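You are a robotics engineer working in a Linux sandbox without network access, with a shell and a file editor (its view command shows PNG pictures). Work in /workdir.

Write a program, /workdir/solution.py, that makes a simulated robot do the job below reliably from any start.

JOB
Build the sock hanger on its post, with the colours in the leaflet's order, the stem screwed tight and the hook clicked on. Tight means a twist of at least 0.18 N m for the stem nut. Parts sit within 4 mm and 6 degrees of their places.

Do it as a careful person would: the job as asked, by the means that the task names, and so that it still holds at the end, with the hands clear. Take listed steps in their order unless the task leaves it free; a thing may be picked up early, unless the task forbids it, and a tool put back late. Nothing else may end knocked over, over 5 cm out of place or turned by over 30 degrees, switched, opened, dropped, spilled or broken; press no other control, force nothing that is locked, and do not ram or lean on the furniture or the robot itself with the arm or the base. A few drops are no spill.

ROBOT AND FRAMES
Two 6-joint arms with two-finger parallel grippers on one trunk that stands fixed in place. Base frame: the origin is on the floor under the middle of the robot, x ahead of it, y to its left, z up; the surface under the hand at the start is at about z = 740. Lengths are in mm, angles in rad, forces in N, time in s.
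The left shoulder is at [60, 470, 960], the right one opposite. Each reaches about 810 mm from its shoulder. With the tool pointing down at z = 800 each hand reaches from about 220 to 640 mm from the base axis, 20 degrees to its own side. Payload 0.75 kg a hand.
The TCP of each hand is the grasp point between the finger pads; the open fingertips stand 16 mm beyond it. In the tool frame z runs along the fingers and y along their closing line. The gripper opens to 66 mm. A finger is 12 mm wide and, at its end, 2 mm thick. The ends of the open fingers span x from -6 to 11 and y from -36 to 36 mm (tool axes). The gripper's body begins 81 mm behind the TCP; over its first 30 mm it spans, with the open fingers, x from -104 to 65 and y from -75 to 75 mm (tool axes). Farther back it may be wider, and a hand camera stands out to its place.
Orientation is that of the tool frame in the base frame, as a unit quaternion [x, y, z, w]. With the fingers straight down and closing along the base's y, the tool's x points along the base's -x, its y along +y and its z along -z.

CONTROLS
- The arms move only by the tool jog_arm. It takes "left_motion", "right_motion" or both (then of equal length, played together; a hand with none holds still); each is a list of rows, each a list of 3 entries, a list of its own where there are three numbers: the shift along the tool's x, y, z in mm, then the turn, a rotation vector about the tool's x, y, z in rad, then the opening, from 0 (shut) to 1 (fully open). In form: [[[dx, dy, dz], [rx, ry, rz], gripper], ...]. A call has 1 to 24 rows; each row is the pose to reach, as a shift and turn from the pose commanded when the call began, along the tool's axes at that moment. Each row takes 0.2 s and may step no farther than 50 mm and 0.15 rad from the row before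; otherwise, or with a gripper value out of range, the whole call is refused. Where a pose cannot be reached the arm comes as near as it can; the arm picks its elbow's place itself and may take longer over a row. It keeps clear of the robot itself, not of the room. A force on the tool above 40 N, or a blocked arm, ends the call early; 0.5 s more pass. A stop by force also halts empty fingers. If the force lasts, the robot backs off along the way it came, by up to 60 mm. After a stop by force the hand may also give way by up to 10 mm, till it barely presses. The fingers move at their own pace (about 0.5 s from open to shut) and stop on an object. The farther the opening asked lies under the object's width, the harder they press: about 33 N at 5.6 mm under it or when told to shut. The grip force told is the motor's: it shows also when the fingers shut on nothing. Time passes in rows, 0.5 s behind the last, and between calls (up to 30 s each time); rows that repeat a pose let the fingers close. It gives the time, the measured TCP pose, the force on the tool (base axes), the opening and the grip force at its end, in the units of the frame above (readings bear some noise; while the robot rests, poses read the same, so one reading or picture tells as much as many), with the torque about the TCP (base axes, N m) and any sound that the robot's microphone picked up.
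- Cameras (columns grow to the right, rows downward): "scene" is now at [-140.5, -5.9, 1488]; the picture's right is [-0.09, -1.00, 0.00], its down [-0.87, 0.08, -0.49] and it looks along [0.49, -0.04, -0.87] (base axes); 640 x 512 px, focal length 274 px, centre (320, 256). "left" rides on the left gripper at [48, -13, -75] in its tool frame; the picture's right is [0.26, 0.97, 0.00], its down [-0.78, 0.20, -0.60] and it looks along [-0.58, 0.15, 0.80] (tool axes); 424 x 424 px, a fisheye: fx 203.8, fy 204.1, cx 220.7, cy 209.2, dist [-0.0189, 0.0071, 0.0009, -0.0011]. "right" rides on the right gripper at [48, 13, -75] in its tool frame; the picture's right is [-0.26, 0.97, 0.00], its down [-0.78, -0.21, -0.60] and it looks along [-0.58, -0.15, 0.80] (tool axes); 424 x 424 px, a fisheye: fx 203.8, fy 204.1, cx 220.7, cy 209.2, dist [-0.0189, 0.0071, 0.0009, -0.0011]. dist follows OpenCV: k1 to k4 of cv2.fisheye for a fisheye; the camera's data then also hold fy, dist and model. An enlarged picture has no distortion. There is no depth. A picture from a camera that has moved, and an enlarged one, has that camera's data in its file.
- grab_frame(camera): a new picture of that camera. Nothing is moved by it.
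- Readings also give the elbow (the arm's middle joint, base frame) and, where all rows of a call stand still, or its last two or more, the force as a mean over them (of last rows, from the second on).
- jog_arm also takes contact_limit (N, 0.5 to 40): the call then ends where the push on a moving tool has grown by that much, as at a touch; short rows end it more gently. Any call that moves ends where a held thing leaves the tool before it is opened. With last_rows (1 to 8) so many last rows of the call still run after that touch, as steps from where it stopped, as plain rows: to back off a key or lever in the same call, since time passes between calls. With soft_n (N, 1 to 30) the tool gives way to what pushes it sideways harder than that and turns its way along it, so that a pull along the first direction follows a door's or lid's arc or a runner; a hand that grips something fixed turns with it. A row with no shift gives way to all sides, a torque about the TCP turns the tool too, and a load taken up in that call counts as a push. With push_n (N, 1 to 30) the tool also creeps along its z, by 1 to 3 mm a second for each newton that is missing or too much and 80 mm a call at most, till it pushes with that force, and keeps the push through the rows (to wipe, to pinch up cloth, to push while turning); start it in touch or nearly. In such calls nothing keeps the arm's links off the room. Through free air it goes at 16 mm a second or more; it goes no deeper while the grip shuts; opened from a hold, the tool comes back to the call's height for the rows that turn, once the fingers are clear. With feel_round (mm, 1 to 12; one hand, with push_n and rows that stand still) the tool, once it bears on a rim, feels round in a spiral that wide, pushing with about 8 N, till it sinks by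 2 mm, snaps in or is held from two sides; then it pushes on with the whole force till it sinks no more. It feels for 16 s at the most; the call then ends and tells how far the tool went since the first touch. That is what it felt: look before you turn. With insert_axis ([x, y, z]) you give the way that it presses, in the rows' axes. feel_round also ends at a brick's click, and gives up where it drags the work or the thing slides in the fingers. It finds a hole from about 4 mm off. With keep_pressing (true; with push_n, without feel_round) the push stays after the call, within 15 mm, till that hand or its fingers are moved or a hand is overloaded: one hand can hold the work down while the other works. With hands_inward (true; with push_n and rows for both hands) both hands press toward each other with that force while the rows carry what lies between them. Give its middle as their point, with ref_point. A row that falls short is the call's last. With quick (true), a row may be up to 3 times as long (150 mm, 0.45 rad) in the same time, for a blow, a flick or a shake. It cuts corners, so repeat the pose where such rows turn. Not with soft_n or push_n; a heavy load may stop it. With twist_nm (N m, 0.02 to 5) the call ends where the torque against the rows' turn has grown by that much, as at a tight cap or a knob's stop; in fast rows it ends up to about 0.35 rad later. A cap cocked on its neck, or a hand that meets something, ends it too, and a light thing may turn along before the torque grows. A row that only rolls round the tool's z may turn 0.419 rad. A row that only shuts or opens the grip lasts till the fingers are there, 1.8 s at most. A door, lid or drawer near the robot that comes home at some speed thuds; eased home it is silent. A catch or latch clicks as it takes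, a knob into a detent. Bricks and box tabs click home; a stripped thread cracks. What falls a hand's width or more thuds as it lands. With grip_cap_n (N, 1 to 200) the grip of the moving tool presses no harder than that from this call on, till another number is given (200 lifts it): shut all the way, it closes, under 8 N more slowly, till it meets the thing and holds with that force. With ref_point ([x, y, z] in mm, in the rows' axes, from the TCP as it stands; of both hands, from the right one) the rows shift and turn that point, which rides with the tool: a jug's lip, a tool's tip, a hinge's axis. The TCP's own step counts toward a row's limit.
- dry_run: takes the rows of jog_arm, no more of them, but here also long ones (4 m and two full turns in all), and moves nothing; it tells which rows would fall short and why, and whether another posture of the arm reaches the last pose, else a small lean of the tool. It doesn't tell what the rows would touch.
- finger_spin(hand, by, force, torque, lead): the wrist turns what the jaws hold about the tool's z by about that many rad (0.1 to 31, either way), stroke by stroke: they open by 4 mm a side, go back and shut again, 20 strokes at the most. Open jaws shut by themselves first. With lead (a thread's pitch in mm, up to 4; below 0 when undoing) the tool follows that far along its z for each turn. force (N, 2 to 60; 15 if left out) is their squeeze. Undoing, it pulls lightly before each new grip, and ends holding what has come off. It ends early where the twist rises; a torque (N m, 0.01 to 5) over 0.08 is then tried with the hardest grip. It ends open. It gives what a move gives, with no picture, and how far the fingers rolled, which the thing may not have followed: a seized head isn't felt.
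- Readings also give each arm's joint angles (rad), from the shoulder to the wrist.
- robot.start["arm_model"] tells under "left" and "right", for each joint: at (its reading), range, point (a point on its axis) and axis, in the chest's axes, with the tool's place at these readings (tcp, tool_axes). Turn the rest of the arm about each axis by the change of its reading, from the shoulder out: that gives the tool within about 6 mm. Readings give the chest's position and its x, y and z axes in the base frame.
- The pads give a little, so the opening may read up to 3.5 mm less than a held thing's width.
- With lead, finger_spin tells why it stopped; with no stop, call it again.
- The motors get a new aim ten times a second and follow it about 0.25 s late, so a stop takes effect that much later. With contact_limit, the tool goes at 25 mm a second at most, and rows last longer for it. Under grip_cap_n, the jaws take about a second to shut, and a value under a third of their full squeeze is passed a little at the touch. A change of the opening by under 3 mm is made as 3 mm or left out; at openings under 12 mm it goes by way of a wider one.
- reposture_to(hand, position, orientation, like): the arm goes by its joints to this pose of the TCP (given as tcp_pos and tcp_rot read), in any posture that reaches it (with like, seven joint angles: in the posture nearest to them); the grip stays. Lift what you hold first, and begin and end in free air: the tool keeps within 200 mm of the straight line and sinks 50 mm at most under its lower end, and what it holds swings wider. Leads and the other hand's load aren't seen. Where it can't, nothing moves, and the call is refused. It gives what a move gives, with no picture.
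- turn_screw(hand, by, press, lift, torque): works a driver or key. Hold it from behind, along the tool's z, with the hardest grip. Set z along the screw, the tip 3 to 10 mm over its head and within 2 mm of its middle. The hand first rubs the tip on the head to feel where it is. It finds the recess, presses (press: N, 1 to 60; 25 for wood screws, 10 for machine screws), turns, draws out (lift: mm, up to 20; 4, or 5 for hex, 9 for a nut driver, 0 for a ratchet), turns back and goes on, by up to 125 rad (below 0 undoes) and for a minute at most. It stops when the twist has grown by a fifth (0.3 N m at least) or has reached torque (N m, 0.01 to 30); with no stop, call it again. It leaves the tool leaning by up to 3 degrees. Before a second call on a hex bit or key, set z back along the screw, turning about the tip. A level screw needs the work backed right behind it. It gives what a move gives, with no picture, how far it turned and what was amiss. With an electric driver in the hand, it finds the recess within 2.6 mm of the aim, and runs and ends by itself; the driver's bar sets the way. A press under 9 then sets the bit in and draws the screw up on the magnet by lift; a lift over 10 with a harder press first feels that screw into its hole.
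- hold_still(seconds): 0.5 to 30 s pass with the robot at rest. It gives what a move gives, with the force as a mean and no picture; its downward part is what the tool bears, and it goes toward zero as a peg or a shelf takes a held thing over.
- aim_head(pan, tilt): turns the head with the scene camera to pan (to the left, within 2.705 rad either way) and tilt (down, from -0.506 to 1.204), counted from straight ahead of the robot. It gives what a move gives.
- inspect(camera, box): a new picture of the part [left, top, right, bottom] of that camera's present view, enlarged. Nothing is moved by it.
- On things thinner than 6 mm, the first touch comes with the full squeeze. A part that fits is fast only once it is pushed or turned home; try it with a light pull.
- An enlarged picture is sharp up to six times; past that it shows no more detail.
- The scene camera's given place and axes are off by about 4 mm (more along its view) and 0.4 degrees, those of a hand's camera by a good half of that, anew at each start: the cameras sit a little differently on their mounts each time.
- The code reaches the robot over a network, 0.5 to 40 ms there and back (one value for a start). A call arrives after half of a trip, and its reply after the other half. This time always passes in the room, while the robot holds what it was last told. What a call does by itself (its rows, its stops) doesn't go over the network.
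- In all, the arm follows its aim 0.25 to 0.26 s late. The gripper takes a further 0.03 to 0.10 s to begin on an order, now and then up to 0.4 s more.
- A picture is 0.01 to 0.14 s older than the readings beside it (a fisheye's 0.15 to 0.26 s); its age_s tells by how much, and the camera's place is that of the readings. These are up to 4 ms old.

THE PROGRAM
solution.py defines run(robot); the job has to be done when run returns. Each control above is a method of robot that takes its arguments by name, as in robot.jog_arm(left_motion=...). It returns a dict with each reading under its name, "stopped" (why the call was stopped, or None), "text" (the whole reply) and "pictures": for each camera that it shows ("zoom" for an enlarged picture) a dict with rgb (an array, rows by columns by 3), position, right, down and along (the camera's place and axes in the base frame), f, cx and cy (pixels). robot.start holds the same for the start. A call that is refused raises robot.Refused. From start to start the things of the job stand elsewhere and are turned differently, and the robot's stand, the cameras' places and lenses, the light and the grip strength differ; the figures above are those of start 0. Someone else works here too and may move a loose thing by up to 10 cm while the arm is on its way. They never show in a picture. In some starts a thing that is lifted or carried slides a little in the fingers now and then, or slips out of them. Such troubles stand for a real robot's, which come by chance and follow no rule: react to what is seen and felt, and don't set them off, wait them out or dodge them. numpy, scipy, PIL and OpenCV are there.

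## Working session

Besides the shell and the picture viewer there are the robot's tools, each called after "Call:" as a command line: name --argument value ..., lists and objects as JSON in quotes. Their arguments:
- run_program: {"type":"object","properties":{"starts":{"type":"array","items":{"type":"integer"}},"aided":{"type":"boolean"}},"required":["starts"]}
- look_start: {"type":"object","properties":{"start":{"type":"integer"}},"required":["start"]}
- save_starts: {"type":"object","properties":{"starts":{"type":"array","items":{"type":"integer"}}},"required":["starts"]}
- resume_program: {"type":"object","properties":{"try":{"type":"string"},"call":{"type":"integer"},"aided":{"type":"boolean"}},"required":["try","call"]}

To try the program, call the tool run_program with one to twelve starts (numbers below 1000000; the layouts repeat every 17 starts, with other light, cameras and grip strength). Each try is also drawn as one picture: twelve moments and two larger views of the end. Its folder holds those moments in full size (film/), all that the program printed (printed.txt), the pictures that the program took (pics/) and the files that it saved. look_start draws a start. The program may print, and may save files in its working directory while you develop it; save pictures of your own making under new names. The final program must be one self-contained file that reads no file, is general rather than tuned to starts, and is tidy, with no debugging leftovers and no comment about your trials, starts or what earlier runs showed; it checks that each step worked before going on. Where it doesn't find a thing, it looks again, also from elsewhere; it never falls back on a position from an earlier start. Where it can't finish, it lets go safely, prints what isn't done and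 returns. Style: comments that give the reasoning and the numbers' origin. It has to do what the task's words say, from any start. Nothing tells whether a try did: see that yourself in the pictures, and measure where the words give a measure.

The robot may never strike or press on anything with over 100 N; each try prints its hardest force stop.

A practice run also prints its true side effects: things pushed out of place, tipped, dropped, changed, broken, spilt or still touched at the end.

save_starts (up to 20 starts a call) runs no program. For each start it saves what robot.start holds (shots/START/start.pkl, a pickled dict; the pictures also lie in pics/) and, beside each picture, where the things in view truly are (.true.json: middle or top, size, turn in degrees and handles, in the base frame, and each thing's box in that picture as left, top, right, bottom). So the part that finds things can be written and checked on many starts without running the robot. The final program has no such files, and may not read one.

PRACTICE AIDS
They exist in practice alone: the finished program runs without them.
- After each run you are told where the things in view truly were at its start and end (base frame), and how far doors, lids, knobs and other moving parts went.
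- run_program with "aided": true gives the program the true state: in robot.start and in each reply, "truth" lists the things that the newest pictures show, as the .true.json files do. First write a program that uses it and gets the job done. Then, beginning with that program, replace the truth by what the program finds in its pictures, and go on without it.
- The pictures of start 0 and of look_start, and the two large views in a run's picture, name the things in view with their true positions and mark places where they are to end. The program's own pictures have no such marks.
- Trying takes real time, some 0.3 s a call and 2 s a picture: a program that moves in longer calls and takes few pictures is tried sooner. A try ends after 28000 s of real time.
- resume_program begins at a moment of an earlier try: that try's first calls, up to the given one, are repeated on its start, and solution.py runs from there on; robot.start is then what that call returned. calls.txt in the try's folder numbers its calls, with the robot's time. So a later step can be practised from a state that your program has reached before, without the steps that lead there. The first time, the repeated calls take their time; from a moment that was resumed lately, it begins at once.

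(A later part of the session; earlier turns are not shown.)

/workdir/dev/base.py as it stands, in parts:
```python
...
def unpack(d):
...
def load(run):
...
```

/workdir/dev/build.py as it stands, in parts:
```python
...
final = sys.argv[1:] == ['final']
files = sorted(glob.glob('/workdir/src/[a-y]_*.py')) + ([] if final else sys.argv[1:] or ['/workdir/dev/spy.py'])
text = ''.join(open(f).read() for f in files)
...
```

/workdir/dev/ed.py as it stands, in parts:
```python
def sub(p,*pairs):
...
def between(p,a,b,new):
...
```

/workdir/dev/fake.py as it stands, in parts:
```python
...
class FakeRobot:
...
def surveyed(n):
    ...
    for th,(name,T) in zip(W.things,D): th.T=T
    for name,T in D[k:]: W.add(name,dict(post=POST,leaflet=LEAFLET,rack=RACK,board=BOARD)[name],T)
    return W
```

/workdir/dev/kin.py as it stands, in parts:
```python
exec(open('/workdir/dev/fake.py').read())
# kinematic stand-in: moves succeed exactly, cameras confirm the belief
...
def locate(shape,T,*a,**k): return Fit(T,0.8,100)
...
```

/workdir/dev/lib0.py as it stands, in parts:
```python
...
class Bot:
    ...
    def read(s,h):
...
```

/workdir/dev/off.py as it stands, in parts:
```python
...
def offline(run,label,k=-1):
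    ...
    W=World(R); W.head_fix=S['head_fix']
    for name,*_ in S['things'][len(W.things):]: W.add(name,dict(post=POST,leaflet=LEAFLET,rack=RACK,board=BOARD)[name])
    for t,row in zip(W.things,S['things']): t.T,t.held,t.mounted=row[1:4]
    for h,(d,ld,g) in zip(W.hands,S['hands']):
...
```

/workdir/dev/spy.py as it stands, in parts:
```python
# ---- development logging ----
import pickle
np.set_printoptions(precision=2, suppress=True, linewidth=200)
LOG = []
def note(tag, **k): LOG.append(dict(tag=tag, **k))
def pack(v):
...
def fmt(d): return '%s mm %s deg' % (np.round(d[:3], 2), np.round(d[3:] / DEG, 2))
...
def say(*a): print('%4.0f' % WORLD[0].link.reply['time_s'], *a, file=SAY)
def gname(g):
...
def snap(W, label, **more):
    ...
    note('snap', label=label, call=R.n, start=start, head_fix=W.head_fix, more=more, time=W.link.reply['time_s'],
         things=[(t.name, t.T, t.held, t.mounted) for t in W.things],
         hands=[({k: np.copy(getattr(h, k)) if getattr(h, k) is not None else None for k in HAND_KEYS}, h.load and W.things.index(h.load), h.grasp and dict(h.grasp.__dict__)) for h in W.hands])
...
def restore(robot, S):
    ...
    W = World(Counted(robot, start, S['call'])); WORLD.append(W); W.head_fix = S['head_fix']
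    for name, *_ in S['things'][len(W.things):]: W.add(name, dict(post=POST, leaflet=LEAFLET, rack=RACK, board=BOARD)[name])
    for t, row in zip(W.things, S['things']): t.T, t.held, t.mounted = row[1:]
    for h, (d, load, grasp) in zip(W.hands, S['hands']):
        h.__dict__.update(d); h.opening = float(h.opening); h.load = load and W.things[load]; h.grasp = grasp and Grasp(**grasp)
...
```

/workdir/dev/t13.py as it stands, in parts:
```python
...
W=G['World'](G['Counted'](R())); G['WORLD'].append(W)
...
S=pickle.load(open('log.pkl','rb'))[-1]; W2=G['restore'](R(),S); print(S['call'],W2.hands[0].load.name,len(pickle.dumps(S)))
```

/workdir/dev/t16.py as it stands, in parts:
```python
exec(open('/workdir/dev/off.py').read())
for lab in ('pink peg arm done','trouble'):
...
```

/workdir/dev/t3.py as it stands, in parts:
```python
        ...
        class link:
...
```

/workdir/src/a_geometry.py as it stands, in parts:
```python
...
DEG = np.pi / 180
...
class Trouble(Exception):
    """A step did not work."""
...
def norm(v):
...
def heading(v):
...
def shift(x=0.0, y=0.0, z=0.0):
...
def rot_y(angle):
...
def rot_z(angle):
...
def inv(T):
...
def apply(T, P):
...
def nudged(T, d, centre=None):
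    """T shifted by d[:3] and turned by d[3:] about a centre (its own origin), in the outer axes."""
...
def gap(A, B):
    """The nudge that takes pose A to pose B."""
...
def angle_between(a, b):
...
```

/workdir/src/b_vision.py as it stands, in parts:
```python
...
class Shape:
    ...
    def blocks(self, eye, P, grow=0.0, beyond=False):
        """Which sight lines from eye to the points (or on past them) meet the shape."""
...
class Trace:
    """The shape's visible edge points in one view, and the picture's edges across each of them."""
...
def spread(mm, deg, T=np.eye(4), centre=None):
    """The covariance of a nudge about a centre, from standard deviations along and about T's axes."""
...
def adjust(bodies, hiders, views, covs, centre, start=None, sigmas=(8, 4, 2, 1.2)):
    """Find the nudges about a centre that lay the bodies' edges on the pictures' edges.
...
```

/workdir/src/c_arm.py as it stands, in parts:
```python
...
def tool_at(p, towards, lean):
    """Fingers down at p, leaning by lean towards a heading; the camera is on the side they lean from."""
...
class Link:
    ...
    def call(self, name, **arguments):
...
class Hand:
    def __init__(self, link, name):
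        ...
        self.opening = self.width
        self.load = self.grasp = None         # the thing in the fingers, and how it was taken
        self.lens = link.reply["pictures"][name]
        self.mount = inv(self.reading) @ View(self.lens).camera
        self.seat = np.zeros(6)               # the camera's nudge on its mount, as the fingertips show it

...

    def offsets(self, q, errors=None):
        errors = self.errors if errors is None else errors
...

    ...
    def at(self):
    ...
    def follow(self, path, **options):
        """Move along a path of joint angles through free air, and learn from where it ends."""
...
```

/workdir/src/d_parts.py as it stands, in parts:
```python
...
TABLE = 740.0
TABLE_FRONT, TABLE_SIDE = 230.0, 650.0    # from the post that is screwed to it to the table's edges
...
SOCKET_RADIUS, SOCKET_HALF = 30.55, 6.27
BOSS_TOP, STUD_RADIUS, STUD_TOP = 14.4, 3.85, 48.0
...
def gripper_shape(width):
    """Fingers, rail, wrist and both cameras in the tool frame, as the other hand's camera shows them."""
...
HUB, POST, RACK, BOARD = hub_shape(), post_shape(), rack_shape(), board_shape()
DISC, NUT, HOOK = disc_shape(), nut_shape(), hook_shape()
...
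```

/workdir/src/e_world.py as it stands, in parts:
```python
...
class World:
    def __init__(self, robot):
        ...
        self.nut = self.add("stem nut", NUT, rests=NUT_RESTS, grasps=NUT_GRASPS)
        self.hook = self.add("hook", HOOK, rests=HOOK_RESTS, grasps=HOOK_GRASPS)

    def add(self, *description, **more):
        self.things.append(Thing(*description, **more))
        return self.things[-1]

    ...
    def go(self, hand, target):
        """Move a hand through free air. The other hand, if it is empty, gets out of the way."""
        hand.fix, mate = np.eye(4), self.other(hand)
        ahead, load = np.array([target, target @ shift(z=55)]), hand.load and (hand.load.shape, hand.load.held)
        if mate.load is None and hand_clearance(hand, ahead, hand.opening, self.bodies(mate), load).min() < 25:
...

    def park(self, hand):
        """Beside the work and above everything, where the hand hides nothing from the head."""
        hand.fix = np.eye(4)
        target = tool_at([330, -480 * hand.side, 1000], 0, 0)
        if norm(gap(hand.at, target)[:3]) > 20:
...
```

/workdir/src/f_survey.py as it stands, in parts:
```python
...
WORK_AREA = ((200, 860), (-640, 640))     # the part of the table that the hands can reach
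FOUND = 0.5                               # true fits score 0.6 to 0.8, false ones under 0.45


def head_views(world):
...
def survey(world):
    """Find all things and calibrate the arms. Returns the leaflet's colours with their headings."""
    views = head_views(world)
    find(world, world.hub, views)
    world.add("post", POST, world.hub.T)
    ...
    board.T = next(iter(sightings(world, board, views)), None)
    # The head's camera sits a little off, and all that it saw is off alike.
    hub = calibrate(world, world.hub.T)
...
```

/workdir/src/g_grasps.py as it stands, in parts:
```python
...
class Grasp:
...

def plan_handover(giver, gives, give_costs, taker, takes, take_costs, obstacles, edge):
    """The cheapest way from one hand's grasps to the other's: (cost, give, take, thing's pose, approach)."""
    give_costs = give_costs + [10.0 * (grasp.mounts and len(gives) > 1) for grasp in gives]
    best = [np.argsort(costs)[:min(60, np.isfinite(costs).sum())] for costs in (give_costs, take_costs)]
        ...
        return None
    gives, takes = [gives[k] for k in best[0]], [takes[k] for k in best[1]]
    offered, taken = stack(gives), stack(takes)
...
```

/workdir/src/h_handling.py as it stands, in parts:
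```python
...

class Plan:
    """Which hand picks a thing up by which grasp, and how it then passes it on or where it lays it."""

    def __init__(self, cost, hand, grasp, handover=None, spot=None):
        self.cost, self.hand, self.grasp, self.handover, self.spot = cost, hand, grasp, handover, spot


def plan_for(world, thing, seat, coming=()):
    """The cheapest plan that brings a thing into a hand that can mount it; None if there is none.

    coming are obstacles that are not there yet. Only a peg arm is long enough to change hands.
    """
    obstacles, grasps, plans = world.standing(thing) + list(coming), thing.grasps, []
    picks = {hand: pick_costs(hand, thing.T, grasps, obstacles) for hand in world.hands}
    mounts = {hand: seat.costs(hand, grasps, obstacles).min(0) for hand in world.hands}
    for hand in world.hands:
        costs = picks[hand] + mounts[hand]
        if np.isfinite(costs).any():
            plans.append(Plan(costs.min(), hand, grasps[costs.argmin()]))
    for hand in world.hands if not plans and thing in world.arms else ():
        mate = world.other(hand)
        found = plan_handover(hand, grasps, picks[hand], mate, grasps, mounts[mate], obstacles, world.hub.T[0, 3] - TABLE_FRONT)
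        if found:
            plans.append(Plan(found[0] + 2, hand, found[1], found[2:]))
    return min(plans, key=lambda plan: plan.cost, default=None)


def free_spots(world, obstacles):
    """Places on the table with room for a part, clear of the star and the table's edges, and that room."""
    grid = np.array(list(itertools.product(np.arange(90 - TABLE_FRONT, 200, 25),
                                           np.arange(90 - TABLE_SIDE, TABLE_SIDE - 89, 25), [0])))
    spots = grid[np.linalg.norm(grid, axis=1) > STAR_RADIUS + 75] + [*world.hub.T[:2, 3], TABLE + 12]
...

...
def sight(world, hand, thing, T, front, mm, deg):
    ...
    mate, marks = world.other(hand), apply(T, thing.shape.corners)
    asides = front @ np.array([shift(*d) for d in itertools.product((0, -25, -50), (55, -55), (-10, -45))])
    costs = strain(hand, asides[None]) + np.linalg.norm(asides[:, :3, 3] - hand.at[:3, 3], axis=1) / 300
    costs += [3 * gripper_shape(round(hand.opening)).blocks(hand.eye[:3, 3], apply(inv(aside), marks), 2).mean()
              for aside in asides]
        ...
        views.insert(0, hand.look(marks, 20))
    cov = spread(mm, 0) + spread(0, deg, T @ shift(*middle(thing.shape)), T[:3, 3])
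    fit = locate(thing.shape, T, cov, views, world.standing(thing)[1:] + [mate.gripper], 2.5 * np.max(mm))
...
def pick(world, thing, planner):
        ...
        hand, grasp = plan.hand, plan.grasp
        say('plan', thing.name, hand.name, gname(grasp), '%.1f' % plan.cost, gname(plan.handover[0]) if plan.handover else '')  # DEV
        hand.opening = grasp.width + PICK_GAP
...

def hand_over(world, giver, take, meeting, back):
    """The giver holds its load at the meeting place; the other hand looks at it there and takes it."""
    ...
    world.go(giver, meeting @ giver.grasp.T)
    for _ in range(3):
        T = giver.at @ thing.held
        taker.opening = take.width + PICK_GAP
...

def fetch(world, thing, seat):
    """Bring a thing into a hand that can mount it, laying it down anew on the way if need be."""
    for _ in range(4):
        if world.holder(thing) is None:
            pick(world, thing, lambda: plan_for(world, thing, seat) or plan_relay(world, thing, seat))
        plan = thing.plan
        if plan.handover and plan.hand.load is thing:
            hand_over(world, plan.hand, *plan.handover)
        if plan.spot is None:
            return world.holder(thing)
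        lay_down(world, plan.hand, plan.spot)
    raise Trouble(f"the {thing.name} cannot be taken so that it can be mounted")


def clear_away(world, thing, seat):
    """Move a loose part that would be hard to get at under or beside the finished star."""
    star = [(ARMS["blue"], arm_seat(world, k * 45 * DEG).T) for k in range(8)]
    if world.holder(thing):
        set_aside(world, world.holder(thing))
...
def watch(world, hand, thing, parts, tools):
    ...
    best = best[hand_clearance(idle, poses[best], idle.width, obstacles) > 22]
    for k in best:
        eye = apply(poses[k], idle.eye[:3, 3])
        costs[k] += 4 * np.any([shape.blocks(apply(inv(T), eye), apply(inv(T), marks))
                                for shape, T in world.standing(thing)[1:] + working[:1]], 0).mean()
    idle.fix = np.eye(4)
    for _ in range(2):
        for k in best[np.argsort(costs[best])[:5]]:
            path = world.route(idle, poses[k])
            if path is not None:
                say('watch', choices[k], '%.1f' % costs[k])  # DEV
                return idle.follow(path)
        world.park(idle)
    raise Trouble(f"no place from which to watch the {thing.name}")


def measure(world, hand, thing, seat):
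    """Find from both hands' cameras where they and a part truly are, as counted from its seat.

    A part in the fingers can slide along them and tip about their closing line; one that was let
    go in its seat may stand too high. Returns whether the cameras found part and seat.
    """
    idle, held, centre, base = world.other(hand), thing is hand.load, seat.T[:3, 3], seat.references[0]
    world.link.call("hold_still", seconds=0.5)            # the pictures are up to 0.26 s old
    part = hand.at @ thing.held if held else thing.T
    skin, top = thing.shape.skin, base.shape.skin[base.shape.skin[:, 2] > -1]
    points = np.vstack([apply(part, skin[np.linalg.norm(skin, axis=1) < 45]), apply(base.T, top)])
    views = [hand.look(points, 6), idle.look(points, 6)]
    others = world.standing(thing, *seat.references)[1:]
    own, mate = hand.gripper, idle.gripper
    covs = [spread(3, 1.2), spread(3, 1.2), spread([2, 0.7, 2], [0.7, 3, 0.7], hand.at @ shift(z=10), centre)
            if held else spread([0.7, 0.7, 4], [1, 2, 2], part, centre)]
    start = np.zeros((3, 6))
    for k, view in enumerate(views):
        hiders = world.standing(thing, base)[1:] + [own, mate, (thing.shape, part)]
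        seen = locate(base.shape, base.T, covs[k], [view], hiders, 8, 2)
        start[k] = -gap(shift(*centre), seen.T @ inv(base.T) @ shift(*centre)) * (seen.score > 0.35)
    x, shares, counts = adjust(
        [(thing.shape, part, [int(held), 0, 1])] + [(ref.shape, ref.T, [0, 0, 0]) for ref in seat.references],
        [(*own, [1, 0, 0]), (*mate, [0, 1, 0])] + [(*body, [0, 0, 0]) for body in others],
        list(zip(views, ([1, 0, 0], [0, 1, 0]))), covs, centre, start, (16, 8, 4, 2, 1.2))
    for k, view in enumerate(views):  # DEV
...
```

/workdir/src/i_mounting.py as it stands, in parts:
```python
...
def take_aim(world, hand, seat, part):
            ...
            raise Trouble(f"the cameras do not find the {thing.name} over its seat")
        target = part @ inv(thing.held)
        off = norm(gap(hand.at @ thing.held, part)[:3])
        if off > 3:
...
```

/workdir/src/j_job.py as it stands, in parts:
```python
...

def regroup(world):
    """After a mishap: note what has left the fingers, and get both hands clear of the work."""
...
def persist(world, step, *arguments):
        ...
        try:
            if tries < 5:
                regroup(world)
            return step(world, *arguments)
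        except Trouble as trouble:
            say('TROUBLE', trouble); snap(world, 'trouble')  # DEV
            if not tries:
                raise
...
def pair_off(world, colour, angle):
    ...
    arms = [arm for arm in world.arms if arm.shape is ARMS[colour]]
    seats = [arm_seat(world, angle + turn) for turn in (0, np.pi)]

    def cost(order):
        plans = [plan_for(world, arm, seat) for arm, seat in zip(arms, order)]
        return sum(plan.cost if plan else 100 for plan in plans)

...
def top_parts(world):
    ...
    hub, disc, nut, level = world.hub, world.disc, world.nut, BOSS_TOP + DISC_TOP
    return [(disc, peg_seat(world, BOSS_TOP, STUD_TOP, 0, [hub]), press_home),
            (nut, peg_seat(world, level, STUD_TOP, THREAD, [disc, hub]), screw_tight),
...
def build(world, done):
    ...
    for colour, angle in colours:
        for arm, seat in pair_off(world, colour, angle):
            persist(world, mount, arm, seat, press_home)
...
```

```bash
cd /workdir; cp -r src /tmp/src_023; cat > /tmp/p1.py <<'E'
exec(open('/workdir/dev/ed.py').read())
sub('src/c_arm.py',
("""        self.load = self.grasp = None         # the thing in the fingers, and how it was taken
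""","""        self.load = self.grasp = None         # the thing in the fingers, and how it was taken
        self.posts = []                       # while it watches the other hand: more poses to do so from
"""))
sub('src/e_world.py',
("""        self.hook = self.add("hook", HOOK, rests=HOOK_RESTS, grasps=HOOK_GRASPS)
""","""        self.hook = self.add("hook", HOOK, rests=HOOK_RESTS, grasps=HOOK_GRASPS)
        self.post, self.leaflet = self.add("post", POST), self.add("leaflet", LEAFLET)
        self.racks = [self.add("rack", RACK) for _ in self.arms]
        self.board = self.add("board", BOARD, rests=BOARD_RESTS)
"""),
("""        hand.fix, mate = np.eye(4), self.other(hand)
        ahead""","""        hand.leave()
        mate = self.other(hand)
        ahead"""),
("""        hand.fix = np.eye(4)
        target = tool_at([330""","""        hand.leave()
        target = tool_at([330"""))
sub('src/c_arm.py',
("""    def offsets(self, q, errors=None):""",'''    def leave(self):
        """Forget what holds only for the place where the hand has been."""
        self.fix, self.posts = np.eye(4), []

    def offsets(self, q, errors=None):'''))
between('src/f_survey.py','    views = head_views(world)\n    find(world, world.hub, views)','    # The head\'s camera sits','''    world.head_fix = np.eye(4)
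    for thing in world.things[1:]:
        thing.T = None
    views = head_views(world)
    find(world, world.hub, views)
    world.post.T = world.hub.T
    world.leaflet.T, close = find_leaflet(world, world.hub.T)
    colours = read_leaflet(close, world.leaflet.T)
    for arm, rack in zip(world.arms, world.racks):
        find(world, arm, views)
        rack.T = arm.T @ rot_y(-DROOP) if arm.racked else None
    for thing in (world.disc, world.nut, world.hook):
        find(world, thing, views)
    world.board.T = next(iter(sightings(world, world.board, views)), None)
''')

between('src/h_handling.py','class Plan:','def free_spots','''class Plan:
    """Which hand picks a thing up by which grasp, and where it lays it down if it cannot mount it so."""

    def __init__(self, cost, hand, grasp, spot=None):
        self.cost, self.hand, self.grasp, self.spot = cost, hand, grasp, spot


def plan_for(world, thing, seat, coming=()):
    """The cheapest plan that brings a thing into a hand that can mount it; None if there is none.

    coming are obstacles that are not there yet. Only a peg arm is long enough to change hands;
    if once is not enough, it is taken as it best can be, and passed to and fro.
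    """
    obstacles, grasps = world.standing(thing) + list(coming), thing.grasps
    picks = {hand: pick_costs(hand, thing.T, grasps, obstacles) for hand in world.hands}
    mounts = {hand: seat.costs(hand, grasps, obstacles).min(0) for hand in world.hands}

    def cheapest(costs):
        return [Plan(costs(hand).min(), hand, grasps[costs(hand).argmin()])
                for hand in world.hands if np.isfinite(costs(hand)).any()]

    plans = cheapest(lambda hand: picks[hand] + mounts[hand])
    if not plans and thing in world.arms:
        for hand in world.hands:
            found = plan_handover(world, hand, grasps, picks[hand], mounts[world.other(hand)], obstacles)
            plans += [Plan(found[0] + 2, hand, found[1])] if found else []
        plans = plans or cheapest(lambda hand: picks[hand] + 20)
    return min(plans, key=lambda plan: plan.cost, default=None)


''')
sub('src/g_grasps.py',
('''def plan_handover(giver, gives, give_costs, taker, takes, take_costs, obstacles, edge):
    """The cheapest way from one hand's grasps to the other's: (cost, give, take, thing's pose, approach)."""
''','''def plan_handover(world, giver, gives, give_costs, take_costs, obstacles):
    """The cheapest way to pass a peg arm to the other hand: (cost, give, take, the arm's pose, approach)."""
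    taker, edge = world.other(giver), world.hub.T[0, 3] - TABLE_FRONT
'''),
("[takes[k] for k in best[1]]","[ARM_GRASPS[k] for k in best[1]]"))
sub('src/h_handling.py',
("'%.1f' % plan.cost, gname(plan.handover[0]) if plan.handover else '')","'%.1f' % plan.cost, '' if plan.spot is None else plan.spot[:2, 3])"),
("""    asides = front @ np.array([shift(*d) for d in itertools.product((0, -25, -50), (55, -55), (-10, -45))])
    costs = strain(hand, asides[None]) + np.linalg.norm(asides[:, :3, 3] - hand.at[:3, 3], axis=1) / 300
""","""    steps = np.array(list(itertools.product((25, 0, -25, -50), (55, -55, 35, -35), (10, -10, -45))))
    asides = front @ np.array([shift(*step) for step in steps])
    costs = strain(hand, asides[None]) + np.linalg.norm(asides[:, :3, 3] - hand.at[:3, 3], axis=1) / 300
    costs += (55 - np.abs(steps[:, 1])) / 20
"""),
("""    cov = spread(mm, 0) + spread(0, deg""","""    if len(views) == 1:                                   # then its known height has to tell the distance
        mm = np.multiply(mm, [1, 1, 0.1])
    cov = spread(mm, 0) + spread(0, deg"""))
between('src/h_handling.py','def hand_over(','    for _ in range(3):\n        T = giver.at','''def hand_over(world, giver, seat):
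    """Pass a peg arm to the other hand: by a grasp that can mount it or, failing that, by any.

    The giver holds it at a meeting place; the other hand looks at it there and takes it.
    """
    taker, thing, obstacles = world.other(giver), giver.load, world.standing()
    for costs in (seat.costs(taker, ARM_GRASPS, obstacles).min(0),
                  np.array([grasp.cost + 2 * grasp.mounts for grasp in ARM_GRASPS])):
        found = plan_handover(world, giver, [giver.grasp], np.zeros(1), costs, obstacles)
        if found:
            break
    else:
        raise Trouble(f"the other hand cannot take the {thing.name}")
    take, meeting, back = found[2:]
    say('pass', taker.name, gname(take), '%.1f' % found[0])  # DEV
    world.go(giver, meeting @ giver.grasp.T)
''')
between('src/h_handling.py','def fetch(','def clear_away','''def fetch(world, thing, seat):
    """Bring a thing into a hand that can mount it, passing it on or laying it down anew if need be."""
    for _ in range(8):
        hand = world.holder(thing)
        if hand is None:
            pick(world, thing, lambda: plan_for(world, thing, seat) or plan_relay(world, thing, seat))
        elif np.isfinite(seat.costs(hand, [hand.grasp], world.standing())).any():
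            return hand
        elif thing in world.arms:
            hand_over(world, hand, seat)
        elif thing.plan.spot is not None:
            lay_down(world, hand, thing.plan.spot)
        else:
            set_aside(world, hand)
    raise Trouble(f"the {thing.name} cannot be taken so that it can be mounted")


''')
between('src/h_handling.py','    for k in best:\n        eye = apply(poses[k]',None,'''    for k in best:
        eye = apply(poses[k], idle.eye[:3, 3])
        costs[k] += 4 * np.any([shape.blocks(apply(inv(T), eye), apply(inv(T), marks))
                                for shape, T in world.standing(thing)[1:] + working[:1]], 0).mean()
        if thing.shape.colour == "white":     # it hardly shows against the leaflet or the bright room
            behind = eye + (marks - eye) * (eye[2] - TABLE) / np.maximum(eye[2] - marks[:, 2:], 1)
            sheet = inv(world.leaflet.T)
            costs[k] += 2 * (LEAFLET.blocks(apply(sheet, eye), apply(sheet, behind), 15)
                             | (np.abs(behind[:, 1]) > TABLE_SIDE)).mean()
    if not take_post(world, idle, poses[best[np.argsort(costs[best])]]):
        raise Trouble(f"there is no place from which to watch the {thing.name}")


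def take_post(world, idle, posts):
    """Go to the first of these poses that can be reached, and keep those that look another way."""
    idle.leave()
    for _ in range(2 * (len(posts) > 0)):
        for post in posts[:5]:
            path = world.route(idle, post)
            if path is not None:
                say('watch %.0f %.0f' % (heading(post[:3, 2]) / DEG % 360, np.arcsin(-post[2, 2]) / DEG))  # DEV
                idle.follow(path)
                idle.posts = [T for T in posts if angle_between(T[:3, 2], post[:3, 2]) > 18 * DEG]
                return True
        world.park(idle)
    return False


def fit_to_seat(world, hand, thing, seat, views, part):
    """Find from both hands' pictures where they and a part truly are, as counted from its seat.

    A part in the fingers can slide along them and tip about their closing line; one that was let
    go in its seat may stand too high. Returns whether the watching hand made out part and seat.
    """
    idle, held, centre, base = world.other(hand), thing is hand.load, seat.T[:3, 3], seat.references[0]
    others = world.standing(thing, *seat.references)[1:]
    own, mate = hand.gripper, idle.gripper
    covs = [spread(3, 1.2), spread(3, 1.2), spread([2, 0.7, 2], [0.7, 3, 0.7], hand.at @ shift(z=10), centre)
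            if held else spread([0.7, 0.7, 4], [1, 2, 2], part, centre)]
    start = np.zeros((3, 6))
    for k, view in enumerate(views):
        hiders = world.standing(thing, base)[1:] + [own, mate, (thing.shape, part)]
        seen = locate(base.shape, base.T, covs[k], [view], hiders, 8, 2)
        start[k] = -gap(shift(*centre), seen.T @ inv(base.T) @ shift(*centre)) * (seen.score > FAINT)
    x, shares, counts = adjust(
        [(thing.shape, part, [int(held), 0, 1])] + [(ref.shape, ref.T, [0, 0, 0]) for ref in seat.references],
        [(*own, [1, 0, 0]), (*mate, [0, 1, 0])] + [(*body, [0, 0, 0]) for body in others],
        list(zip(views, ([1, 0, 0], [0, 1, 0]))), covs, centre, start, (16, 8, 4, 2, 1.2))
    pooled = (shares * counts)[1:].sum(0) / (counts[1:].sum(0) + 5)
    for k, view in enumerate(views):  # DEV
        note('measure', view=pack(view), x=x, held=held, part=part, centre=centre, name=thing.name, k=k, own=own[1], mate=mate[1], widths=(hand.width, idle.width), things=[(t.name, t.T) for t in world.things if t is not thing], refs=[r.name for r in seat.references])  # DEV
    say('measure', np.r_[shares[0], pooled], np.r_[counts[0], counts[1:].sum(0)].astype(int), 'tool', fmt(x[0]), 'part', fmt(x[2]))  # DEV
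    if shares[0, 1] < (FAINT if thing.shape.colour == "white" else FOUND) or pooled[1] < FAINT:
        return False
    if held:
        thing.held = inv(hand.at) @ nudged(part, x[2], centre)
    else:
        thing.T = nudged(part, x[2], centre)
    for eye, nudge in ((hand, x[0]), (idle, x[1])):
        eye.fix = nudged(eye.fix, nudge, centre)
    return True


def slid_load(world, hand, view):
    """The pose that suits a picture best, for a load that may have slid or tipped far in the fingers."""
    thing, pinch = hand.load, hand.at @ shift(z=10)
    hiders = world.standing()[1:] + [hand.gripper]
    guesses = pinch @ rot_y(np.arange(-36, 37, 12) * DEG) @ shift(z=-10) @ thing.held
    fit = max((locate(thing.shape, T, spread([6, 2, 6], [1, 6, 1], pinch, T[:3, 3]), [view], hiders, 16, 2)
               for T in guesses), key=lambda fit: fit.score * min(fit.points, 60))
    slip = gap(thing.held, inv(hand.at) @ fit.T)
    say('slid', '%.2f' % fit.score, fit.points, fmt(slip))  # DEV
    return hand.at @ nudged(thing.held, slip * [1, 0, 1, 0, 1, 0])


def measure(world, hand, thing, seat):
    """Fit a part to its seat, from other sides too if need be. Returns whether that worked."""
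    idle, held, base = world.other(hand), thing is hand.load, seat.references[0]
    skin, top = thing.shape.skin, base.shape.skin[base.shape.skin[:, 2] > -1]
    for posts_left in (2, 1, 0):
        world.link.call("hold_still", seconds=0.5)        # the pictures are up to 0.26 s old
        part = hand.at @ thing.held if held else thing.T
        points = np.vstack([apply(part, skin[np.linalg.norm(skin, axis=1) < 45]), apply(base.T, top)])
        views = [hand.look(points, 6), idle.look(points, 6)]
        if (fit_to_seat(world, hand, thing, seat, views, part)
                or held and fit_to_seat(world, hand, thing, seat, views, slid_load(world, hand, views[1]))):
            return True
        if not posts_left or not take_post(world, idle, idle.posts):
            return False
''')
sub('src/f_survey.py',
("FOUND = 0.5                               # true fits score 0.6 to 0.8, false ones under 0.45\n",
 "FOUND = 0.5                               # true fits score 0.6 to 0.8, false ones under 0.45\nFAINT = 0.36                              # white on white scores from 0.4, and 0.2 where it is lost\n"))
sub('src/i_mounting.py',
("""        target = part @ inv(thing.held)
        off =""","""        slip = gap(hand.grasp.T, inv(thing.held))
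        if norm(slip[:3]) > 8 or norm(slip[3:]) > 8 * DEG:    # the way in was chosen for another grasp
            hand.grasp = Grasp(inv(thing.held), hand.grasp.width, 0, hand.grasp.mounts)
            raise Trouble(f"the {thing.name} has slid in the fingers")
        target = part @ inv(thing.held)
        off ="""))
sub('src/j_job.py',
("""            if tries < 5:
                regroup(world)
            return step(world, *arguments)
        except Trouble as trouble:
            say('TROUBLE', trouble); snap(world, 'trouble')  # DEV
""","""            for hand in world.hands:
                hand.leave()
            if tries < 5:
                regroup(world)
            return step(world, *arguments)
        except MISHAPS as trouble:
            say('TROUBLE', trouble, '' if isinstance(trouble, Trouble) else traceback.format_exc()); snap(world, 'trouble')  # DEV
"""),
("def regroup(world):",'''MISHAPS = (Trouble, ValueError, IndexError, cv2.error)    # a picture without the thing can upset a fit


def regroup(world):'''),
("""    seats = [arm_seat(world, angle + turn) for turn in (0, np.pi)]
""","""    seats = [arm_seat(world, angle + turn) for turn in (0, np.pi)]
    for arm in arms:
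        if arm.T is None:
            find(world, arm)
"""),
("in pair_off(world, colour, angle):","in persist(world, pair_off, colour, angle):"),
("peg_seat(world, BOSS_TOP, STUD_TOP, 0, [hub])","peg_seat(world, BOSS_TOP, STUD_TOP, 0, [hub, *world.arms])"),
("        except Trouble as trouble:\n            print(f\"Giving","        except MISHAPS as trouble:\n            print(f\"Giving"))
sub('dev/spy.py',
("import pickle\n","import pickle, traceback\n"),
("things=[(t.name, t.T, t.held, t.mounted) for t in W.things],","heard=W.link.heard, things=[(t.name, t.T, t.held, t.mounted, t.lay, t.plan and t.plan.spot) for t in W.things],"),
("""    for name, *_ in S['things'][len(W.things):]: W.add(name, dict(post=POST, leaflet=LEAFLET, rack=RACK, board=BOARD)[name])
    for t, row in zip(W.things, S['things']): t.T, t.held, t.mounted = row[1:]
""","""    W.link.heard = S.get('heard', '')
    for t, row in zip(W.things, S['things']):
        assert t.name == row[0]
        t.T, t.held, t.mounted = row[1:4]
        if len(row) > 4: t.lay, t.plan = row[4], Plan(0, None, None, row[5])
"""))
sub('dev/off.py',("    for name,*_ in S['things'][len(W.things):]: W.add(name,dict(post=POST,leaflet=LEAFLET,rack=RACK,board=BOARD)[name])\n",""))
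sub('dev/fake.py',("    for name,T in D[k:]: W.add(name,dict(post=POST,leaflet=LEAFLET,rack=RACK,board=BOARD)[name],T)\n","    assert [t.name for t in W.things]==[d[0] for d in D], [d[0] for d in D]\n"))
E
python3 /tmp/p1.py; export OMP_NUM_THREADS=1 OPENBLAS_NUM_THREADS=1; cat dev/t13.py; (python3 dev/k1.py '[0,1,2,3,4,5,6,7,8]' > /tmp/k1a.txt 2>&1 &) ; python3 dev/k1.py '[9,10,11,12,13,14,15,16]' > /tmp/k1b.txt 2>&1; sleep 45; cat /tmp/k1a.txt /tmp/k1b.txt
```

```text
import runpy, pickle, os, sys, numpy as np
os.chdir('/tmp'); G=runpy.run_path('/workdir/solution.py')
class R:
    class Refused(Exception): pass
    start=pickle.load(open('/workdir/shots/3/start.pkl','rb'))
    def inspect(s,camera,box): return {'pictures':{'zoom':s.start['pictures'][camera]}}
    def hold_still(s,**k): return s.start
W=G['World'](G['Counted'](R())); G['WORLD'].append(W)
v=W.hands[1].look(np.array([400,0,800.])); G['note']('x',view=G['pack'](v)); W.hands[0].load=W.nut; W.hands[0].grasp=W.nut.grasps[0]; G['snap'](W,'a',way=np.eye(4)); G['say']('hi')
S=pickle.load(open('log.pkl','rb'))[-1]; W2=G['restore'](R(),S); print(S['call'],W2.hands[0].load.name,len(pickle.dumps(S)))
    stroke right 20 lean 41
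The stem nut is down, and tightened with 1.00 N m.
0 ok rows 3107 47s
    stroke left 16 lean 34
The stem nut is down, and tightened with 1.00 N m.
1 ok rows 3417 44s
    stroke right 33 lean 21
The stem nut is down, and tightened with 1.00 N m.
2 ok rows 2987 37s
    stroke right 17 lean 40
The stem nut is down, and tightened with 1.00 N m.
3 ok rows 3210 38s
    stroke left 20 lean 30
The stem nut is down, and tightened with 1.00 N m.
4 ok rows 3037 39s
    stroke left 17 lean 36
The stem nut is down, and tightened with 1.00 N m.
5 ok rows 3364 40s
    stroke left 16 lean 30
The stem nut is down, and tightened with 1.00 N m.
6 ok rows 3224 40s
    stroke left 20 lean 30
The stem nut is down, and tightened with 1.00 N m.
7 ok rows 3187 35s
    stroke right 21 lean 30
The stem nut is down, and tightened with 1.00 N m.
9 ok rows 2851 30s
    stroke right 20 lean 35
The stem nut is down, and tightened with 1.00 N m.
10 ok rows 3004 34s
    stroke left 21 lean 40
The stem nut is down, and tightened with 1.00 N m.
11 ok rows 3022 35s
    stroke left 26 lean 20
The stem nut is down, and tightened with 1.00 N m.
12 ok rows 3016 46s
    stroke left 20 lean 31
The stem nut is down, and tightened with 1.00 N m.
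13 ok rows 2988 34s
    stroke right 21 lean 30
The stem nut is down, and tightened with 1.00 N m.
14 ok rows 2979 38s
    stroke right 17 lean 40
The stem nut is down, and tightened with 1.00 N m.
15 ok rows 3280 39s
    stroke right 21 lean 35
The stem nut is down, and tightened with 1.00 N m.
16 ok rows 3048 36s
```

```bash
cd /workdir; cat /tmp/k1a.txt | tail -1; cat > dev/t17.py <<'E'
exec(open('/workdir/dev/fake.py').read())
def say(*a): print('   ',*a)
class H:
    def __init__(s,T,w): s.at,s.gripper,s.load,s.fix=T,(gripper_shape(round(w)),T),None,np.eye(4)
def setup(e,f):
    W=World(FakeRobot(17)); W.hands=[H(e['own'],e['widths'][0]),H(e['mate'],e['widths'][1])]
    rows=list(e['things']); names=[t.name for t in W.things]
    k=next(i for i,n in enumerate(names) if n==e['name'] and (i>=len(rows) or [r[0] for r in rows]==names[:i]+names[i+1:]))
    thing=W.things[k]
    for t,(n,T) in zip([t for t in W.things if t is not thing],rows): t.T=T
    h=W.hands[0]
    if e['held']: h.load=thing; thing.held=inv(h.at)@e['part']
    else: thing.T=e['part']
    seat=next((s for t,s,_ in top_parts(W) if t is thing),None) or Seat(shift(*e['centre']),[[np.eye(4)]],[0],0,[W.hub])
    return W,h,thing,seat,[unpack(e['view']),unpack(f['view'])]
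if __name__=='__main__':
  E=[e for e in load(sys.argv[1]) if e['tag']=='measure']
  for i in eval(sys.argv[2]):
    W,h,thing,seat,views=setup(E[i],E[i+1]); t=time.time(); print(i,thing.name,E[i]['held'])
    print('    ',fit_to_seat(W,h,thing,seat,views,E[i]['part']),'%.1fs'%(time.time()-t))
    if len(sys.argv)>3 and E[i]['held']:
      true=thing.held.copy()
      for d in eval(sys.argv[3]):
        thing.held=shift(d[0],0,d[1]+10)@rot_y(d[2]*DEG)@shift(z=-10)@true; t=time.time()
        ok=fit_to_seat(W,h,thing,seat,views,h.at@thing.held)
        ok2=ok or fit_to_seat(W,h,thing,seat,views,slid_load(W,h,views[1]))
        print('  >>',d,ok,ok2,fmt(gap(true,thing.held)),'%.1fs'%(time.time()-t))
E
export OMP_NUM_THREADS=1 OPENBLAS_NUM_THREADS=1; python3 dev/t17.py 023_start105 '[84,86,88,92,96,98,102,162,164]' | cut -c1-180 &
python3 dev/t17.py 023_start105 '[0,40,88,152,162]' '[(8,0,0),(0,-8,10),(-6,5,-18),(5,5,28)]' > /tmp/o.txt; wait; grep -v measure /tmp/o.txt | cut -c1-150
```

```text
8 ok rows 3591 38s
84 disc True
0 blue peg arm TrueTraceback (most recent call last):
  File "/workdir/dev/t17.py", line 20, in <module>
    print('    ',fit_to_seat(W,h,thing,seat,views,E[i]['part']),'%.1fs'%(time.time()-t))
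                 ~~~~~~~~~~~^^^^^^^^^^^^^^^^^^^^^^^^^^^^^^^^^^^
  File "/workdir/src/h_handling.py", line 330, in fit_to_seat
    note('measure', view=pack(view), x=x, held=held, part=part, centre=centre, name=thing.name, k=k, own=own[1], mate=mate[1], widths=(hand.width, idle.width), things=[(t.name, t.T) for t in world.things if t is not thing], refs=[r.name for r in seat.references])  # DEV
                                                                                                                                       ^^^^^^^^^^
AttributeError: 'H' object has no attribute 'width'
Traceback (most recent call last):
  File "/workdir/dev/t17.py", line 20, in <module>
    print('    ',fit_to_seat(W,h,thing,seat,views,E[i]['part']),'%.1fs'%(time.time()-t))
                 ~~~~~~~~~~~^^^^^^^^^^^^^^^^^^^^^^^^^^^^^^^^^^^
  File "/workdir/src/h_handling.py", line 330, in fit_to_seat
    note('measure', view=pack(view), x=x, held=held, part=part, centre=centre, name=thing.name, k=k, own=own[1], mate=mate[1], widths=(hand.width, idle.width), things=[(t.name, t.T) for t in world.things if t is not thing], refs=[r.name for r in seat.references])  # DEV
                                                                                                                                       ^^^^^^^^^^
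AttributeError: 'H' object has no attribute 'width'
```

```bash
cd /workdir; sed -i 's/s.at,s.gripper,s.load,s.fix=T,/s.width=w; s.at,s.gripper,s.load,s.fix=T,/' dev/t17.py; export OMP_NUM_THREADS=1 OPENBLAS_NUM_THREADS=1; python3 dev/t17.py 023_start105 '[84,86,88,92,96,98,102,162,164]' > /tmp/o1.txt &
python3 dev/t17.py 023_start105 '[0,40,88,152,162]' '[(8,0,0),(0,-8,10),(-6,5,-18),(5,5,28)]' > /tmp/o.txt; wait; cut -c1-170 /tmp/o1.txt; grep -v measure /tmp/o.txt | cut -c1-150
```

```text
84 disc True
    measure [0.74 0.19 0.61 0.73] [129 187  90 709] tool [ 1.06 -0.82  1.93] mm [-1.44 -4.41 -0.36] deg part [1.14 1.88 1.1 ] mm [0.3  0.2  0.06] deg
     False 1.6s
86 disc True
    measure [0.72 0.12 0.66 0.73] [129 176 130 652] tool [ 6.09  0.82 -0.74] mm [-2.72 -4.11 -0.59] deg part [-0.11 -0.53  0.02] mm [-0.1   0.03 -0.01] deg
     False 1.9s
88 disc True
    measure [0.77 0.57 0.62 0.43] [128 193 138 933] tool [1.88 0.35 1.49] mm [-0.99  0.41 -0.21] deg part [ 1.02 -0.22  0.23] mm [ 0.17 -0.18 -0.22] deg
     True 1.5s
92 disc True
    measure [0.77 0.64 0.62 0.51] [129 188 131 724] tool [0.18 0.76 2.25] mm [-1.67  1.26 -0.23] deg part [ 0.33  0.15 -0.73] mm [ 0.84 -0.33 -0.14] deg
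     True 1.4s
96 disc False
    measure [0.77 0.69 0.62 0.38] [164 159 134 736] tool [-0.59  0.8  -0.56] mm [ 0.16  0.8  -0.91] deg part [ 0.1  -0.92  0.21] mm [-0.55  0.46 -0.  ] deg
     True 1.6s
98 disc False
    measure [0.6  0.55 0.53 0.4 ] [150 158 220 401] tool [-0.18 -0.84  0.25] mm [-0.51  0.35 -0.25] deg part [ 1.02 -0.5  -0.85] mm [0.71 0.28 9.75] deg
     True 1.8s
102 disc False
    measure [0.62 0.62 0.54 0.36] [151 156 229 386] tool [-0.39 -0.49 -0.05] mm [-0.37  0.43 -0.15] deg part [ 0.76 -0.44 -0.84] mm [0.91 0.45 4.72] deg
     False 2.1s
162 hook True
    measure [0.46 0.55 0.57 0.72] [ 99 157  62 313] tool [-0.39 -0.89  2.72] mm [-0.7  -0.18 -1.29] deg part [-0.19  0.8   1.91] mm [-0.39 -0.01 -0.29] deg
     True 0.8s
164 hook True
    measure [0.44 0.41 0.53 0.67] [113 162  40 297] tool [ 0.1  -0.95 -1.33] mm [ 0.46 -0.09 -0.1 ] deg part [ 0.21  0.83 -0.44] mm [0.26 0.01 0.06] deg
     True 0.6s
0 blue peg arm True
     True 0.8s
  >> (8, 0, 0) True True [-0.03  0.06  0.1 ] mm [-0.05 -0.1   0.05] deg 0.9s
  >> (0, -8, 10) True True [-0.24  0.3  -1.32] mm [1.74 0.44 1.68] deg 1.1s
  >> (-6, 5, -18) True True [-0.5   0.24  1.22] mm [-0.05  0.16 -0.03] deg 0.8s
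    slid 0.78 121 [-17.47   0.15  -6.42] mm [  0.1  -27.68   0.03] deg
  >> (5, 5, 28) False True [-0.09  0.06  0.21] mm [-0.03 -0.    0.01] deg 2.6s
40 yellow peg arm True
     True 0.7s
  >> (8, 0, 0) True True [ 0.06  0.   -0.  ] mm [ 0.21 -0.09 -0.16] deg 0.7s
  >> (0, -8, 10) True True [-0.02 -0.02 -0.17] mm [ 0.24 -0.11 -0.18] deg 0.7s
  >> (-6, 5, -18) True True [ 0.04 -0.    0.04] mm [ 0.26 -0.17 -0.18] deg 0.7s
  >> (5, 5, 28) True True [-0.02 -0.02  0.37] mm [-0.05  0.55 -0.06] deg 0.7s
88 disc True
     True 2.5s
  >> (8, 0, 0) True True [ 0.05  0.01 -0.11] mm [-0.08 -0.01  0.08] deg 1.5s
    slid 0.59 192 [-3.79  0.4   8.5 ] mm [ -1.15 -10.71  -0.3 ] deg
  >> (0, -8, 10) False True [ 0.    0.   -0.01] mm [-0.03  0.01  0.13] deg 3.6s
    slid 0.59 192 [ 8.24  0.43 -4.82] mm [-0.98 17.33 -0.63] deg
  >> (-6, 5, -18) False True [ 0.    0.01 -0.  ] mm [-0.03  0.    0.14] deg 3.8s
    slid 0.59 192 [-12.33   0.42  -2.75] mm [ -1.19 -28.67  -0.3 ] deg
  >> (5, 5, 28) False True [ 0.    0.01 -0.01] mm [-0.03  0.01  0.14] deg 3.7s
152 stem nut True
     True 0.8s
  >> (8, 0, 0) True True [ 0.05  0.01 -0.06] mm [ 0.01 -0.04  0.03] deg 0.9s
  >> (0, -8, 10) True True [ 0.02  0.02 -0.11] mm [-0.02 -0.04  0.02] deg 0.8s
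  >> (-6, 5, -18) True True [-0.01  0.    0.12] mm [ 0.05 -0.04  0.04] deg 0.7s
  >> (5, 5, 28) True True [ 0.06 -0.13  0.17] mm [ 0.16  0.47 -0.12] deg 0.7s
162 hook True
     True 0.6s
  >> (8, 0, 0) True True [10.23 -0.19 -2.72] mm [ 0.5  -1.82  2.34] deg 0.6s
    slid 0.51 121 [ 2.34 -0.27  1.24] mm [ -0.8  -11.33  -1.72] deg
  >> (0, -8, 10) False True [ 0.86  0.29 -1.44] mm [-0.18  0.55 -0.22] deg 2.3s
    slid 0.59 144 [ 4.9   2.61 -6.46] mm [-0.08 16.9  -0.57] deg
  >> (-6, 5, -18) False True [ 0.41  0.2  -0.74] mm [-0.27  0.19 -0.19] deg 2.4s
    slid 0.59 144 [-10.21   2.49 -11.09] mm [ -0.19 -29.07  -0.49] deg
  >> (5, 5, 28) False True [ 0.4   0.19 -0.71] mm [-0.26  0.17 -0.18] deg 2.3s
```

```bash
cd /workdir; cat > dev/t18.py <<'E'
exec(open('/workdir/dev/t17.py').read().split("if __name__")[0])
E=[e for e in load(sys.argv[1]) if e['tag']=='measure']; N=[]; ims=[]
def note(tag,**k): N.append(k)
for i in eval(sys.argv[2]):
    W,h,thing,seat,views=setup(E[i],E[i+1]); fit_to_seat(W,h,thing,seat,views,E[i]['part']); x=N[-1]['x']; c=seat.T[:3,3]
    for k in eval(sys.argv[3]):
        items=[(thing.shape,nudged(E[i]['part'],x[0]*E[i]['held']+x[2]-x[k],c))]+[(r.shape,nudged(r.T,-x[k],c)) for r in seat.references]
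        im=views[k].rgb.astype(np.uint8)[:,:,::-1].copy(); im=cv2.resize(im,None,fx=1.5,fy=1.5,interpolation=cv2.INTER_CUBIC)
        for b,(S,T) in enumerate(items):
            t=Trace(S,T,views[k],items[:b]+items[b+1:]+[h.gripper])
            for (u,w),kk in zip((t.uv+0.5)*1.5-0.5,t.kind): cv2.circle(im,(int(u*16),int(w*16)),12,[(255,0,0),(0,0,255),(0,255,0)][kk],-1,cv2.LINE_AA,4)
        ims.append(im)
sheet(ims,2,sc=0.9)
E
export OMP_NUM_THREADS=1 OPENBLAS_NUM_THREADS=1; python3 dev/t18.py 023_start105 '[96,102]' '[1]' | cut -c1-100
```

```text
    measure [0.77 0.69 0.62 0.38] [164 159 134 736] tool [-0.59  0.8  -0.56] mm [ 0.16  0.8  -0.91] 
    measure [0.62 0.62 0.54 0.36] [151 156 229 386] tool [-0.39 -0.49 -0.05] mm [-0.37  0.43 -0.15] 
```

View /workdir/pics/m.png

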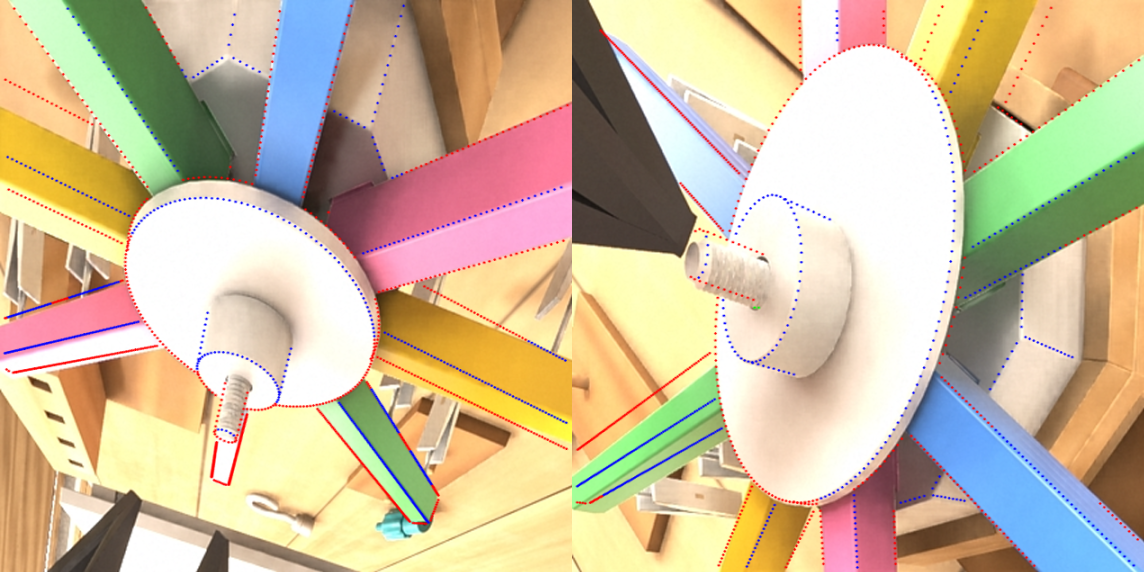

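```bash
cd /workdir; grep "seated.*arm" runs/023_start105/say.txt; python3 - <<'E'
exec(open('/workdir/dev/base.py').read())
E=[e for e in load('023_start105') if e['tag']=='measure']; e=E[96]
hub=dict(e['things'])['hub']
for n,T in e['things']:
    if 'peg' in n:
        S=inv(hub)@T; a=np.round(heading(S[:3,3])/(45*DEG))*45; print(n,a,fmt(gap(np.eye(4),inv(rot_z(a*DEG)@shift(SOCKET_RADIUS))@S)))
E
ls runs/023_start105 runs/023_start105/film
```

```text
 205   seated blue peg arm True [ 0.27 -0.35  0.55] mm [-0.98  1.26  0.21] deg
 262   seated blue peg arm True [0.32 0.46 0.46] mm [ 1.21  1.39 -0.02] deg
 324   seated green peg arm True [ 0.36 -0.2   0.66] mm [-0.89  0.61  0.23] deg
 405   seated green peg arm True [ 0.11 -0.11  0.36] mm [0.79 1.61 0.24] deg
 512   seated yellow peg arm True [ 0.32  0.49 -3.6 ] mm [ 1.07 -1.38 -0.36] deg
 581   seated yellow peg arm True [ 0.15 -0.02 -3.49] mm [-0.58  1.27 -0.01] deg
 643   seated pink peg arm True [0.64 0.48 0.51] mm [ 0.39  1.38 -0.27] deg
 716   seated pink peg arm True [0.38 0.19 0.47] mm [-1.73  1.62  0.05] deg
blue peg arm 90.0 [ 0.27 -0.35  0.55] mm [-0.98  1.26  0.21] deg
green peg arm 135.0 [ 0.36 -0.2   0.66] mm [-0.89  0.61  0.23] deg
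yellow peg arm 0.0 [ 0.32  0.49 -3.6 ] mm [ 1.07 -1.38 -0.36] deg
pink peg arm -135.0 [0.64 0.48 0.51] mm [ 0.39  1.38 -0.27] deg
blue peg arm -90.0 [0.32 0.46 0.46] mm [ 1.21  1.39 -0.02] deg
green peg arm -45.0 [ 0.11 -0.11  0.36] mm [0.79 1.61 0.24] deg
yellow peg arm 180.0 [ 0.15 -0.02 -3.49] mm [-0.58  1.27 -0.01] deg
pink peg arm 45.0 [0.38 0.19 0.47] mm [-1.73  1.62  0.05] deg
runs/023_start105:
calls.txt
film
film.png
log.pkl
pics
printed.txt
say.txt
solution.py

runs/023_start105/film:
00_0s.png
01_51s.png
02_110s.png
03_154s.png
04_243s.png
05_381s.png
06_591s.png
07_767s.png
08_954s.png
09_1121s.png
10_1382s.png
11_1627s.png
```

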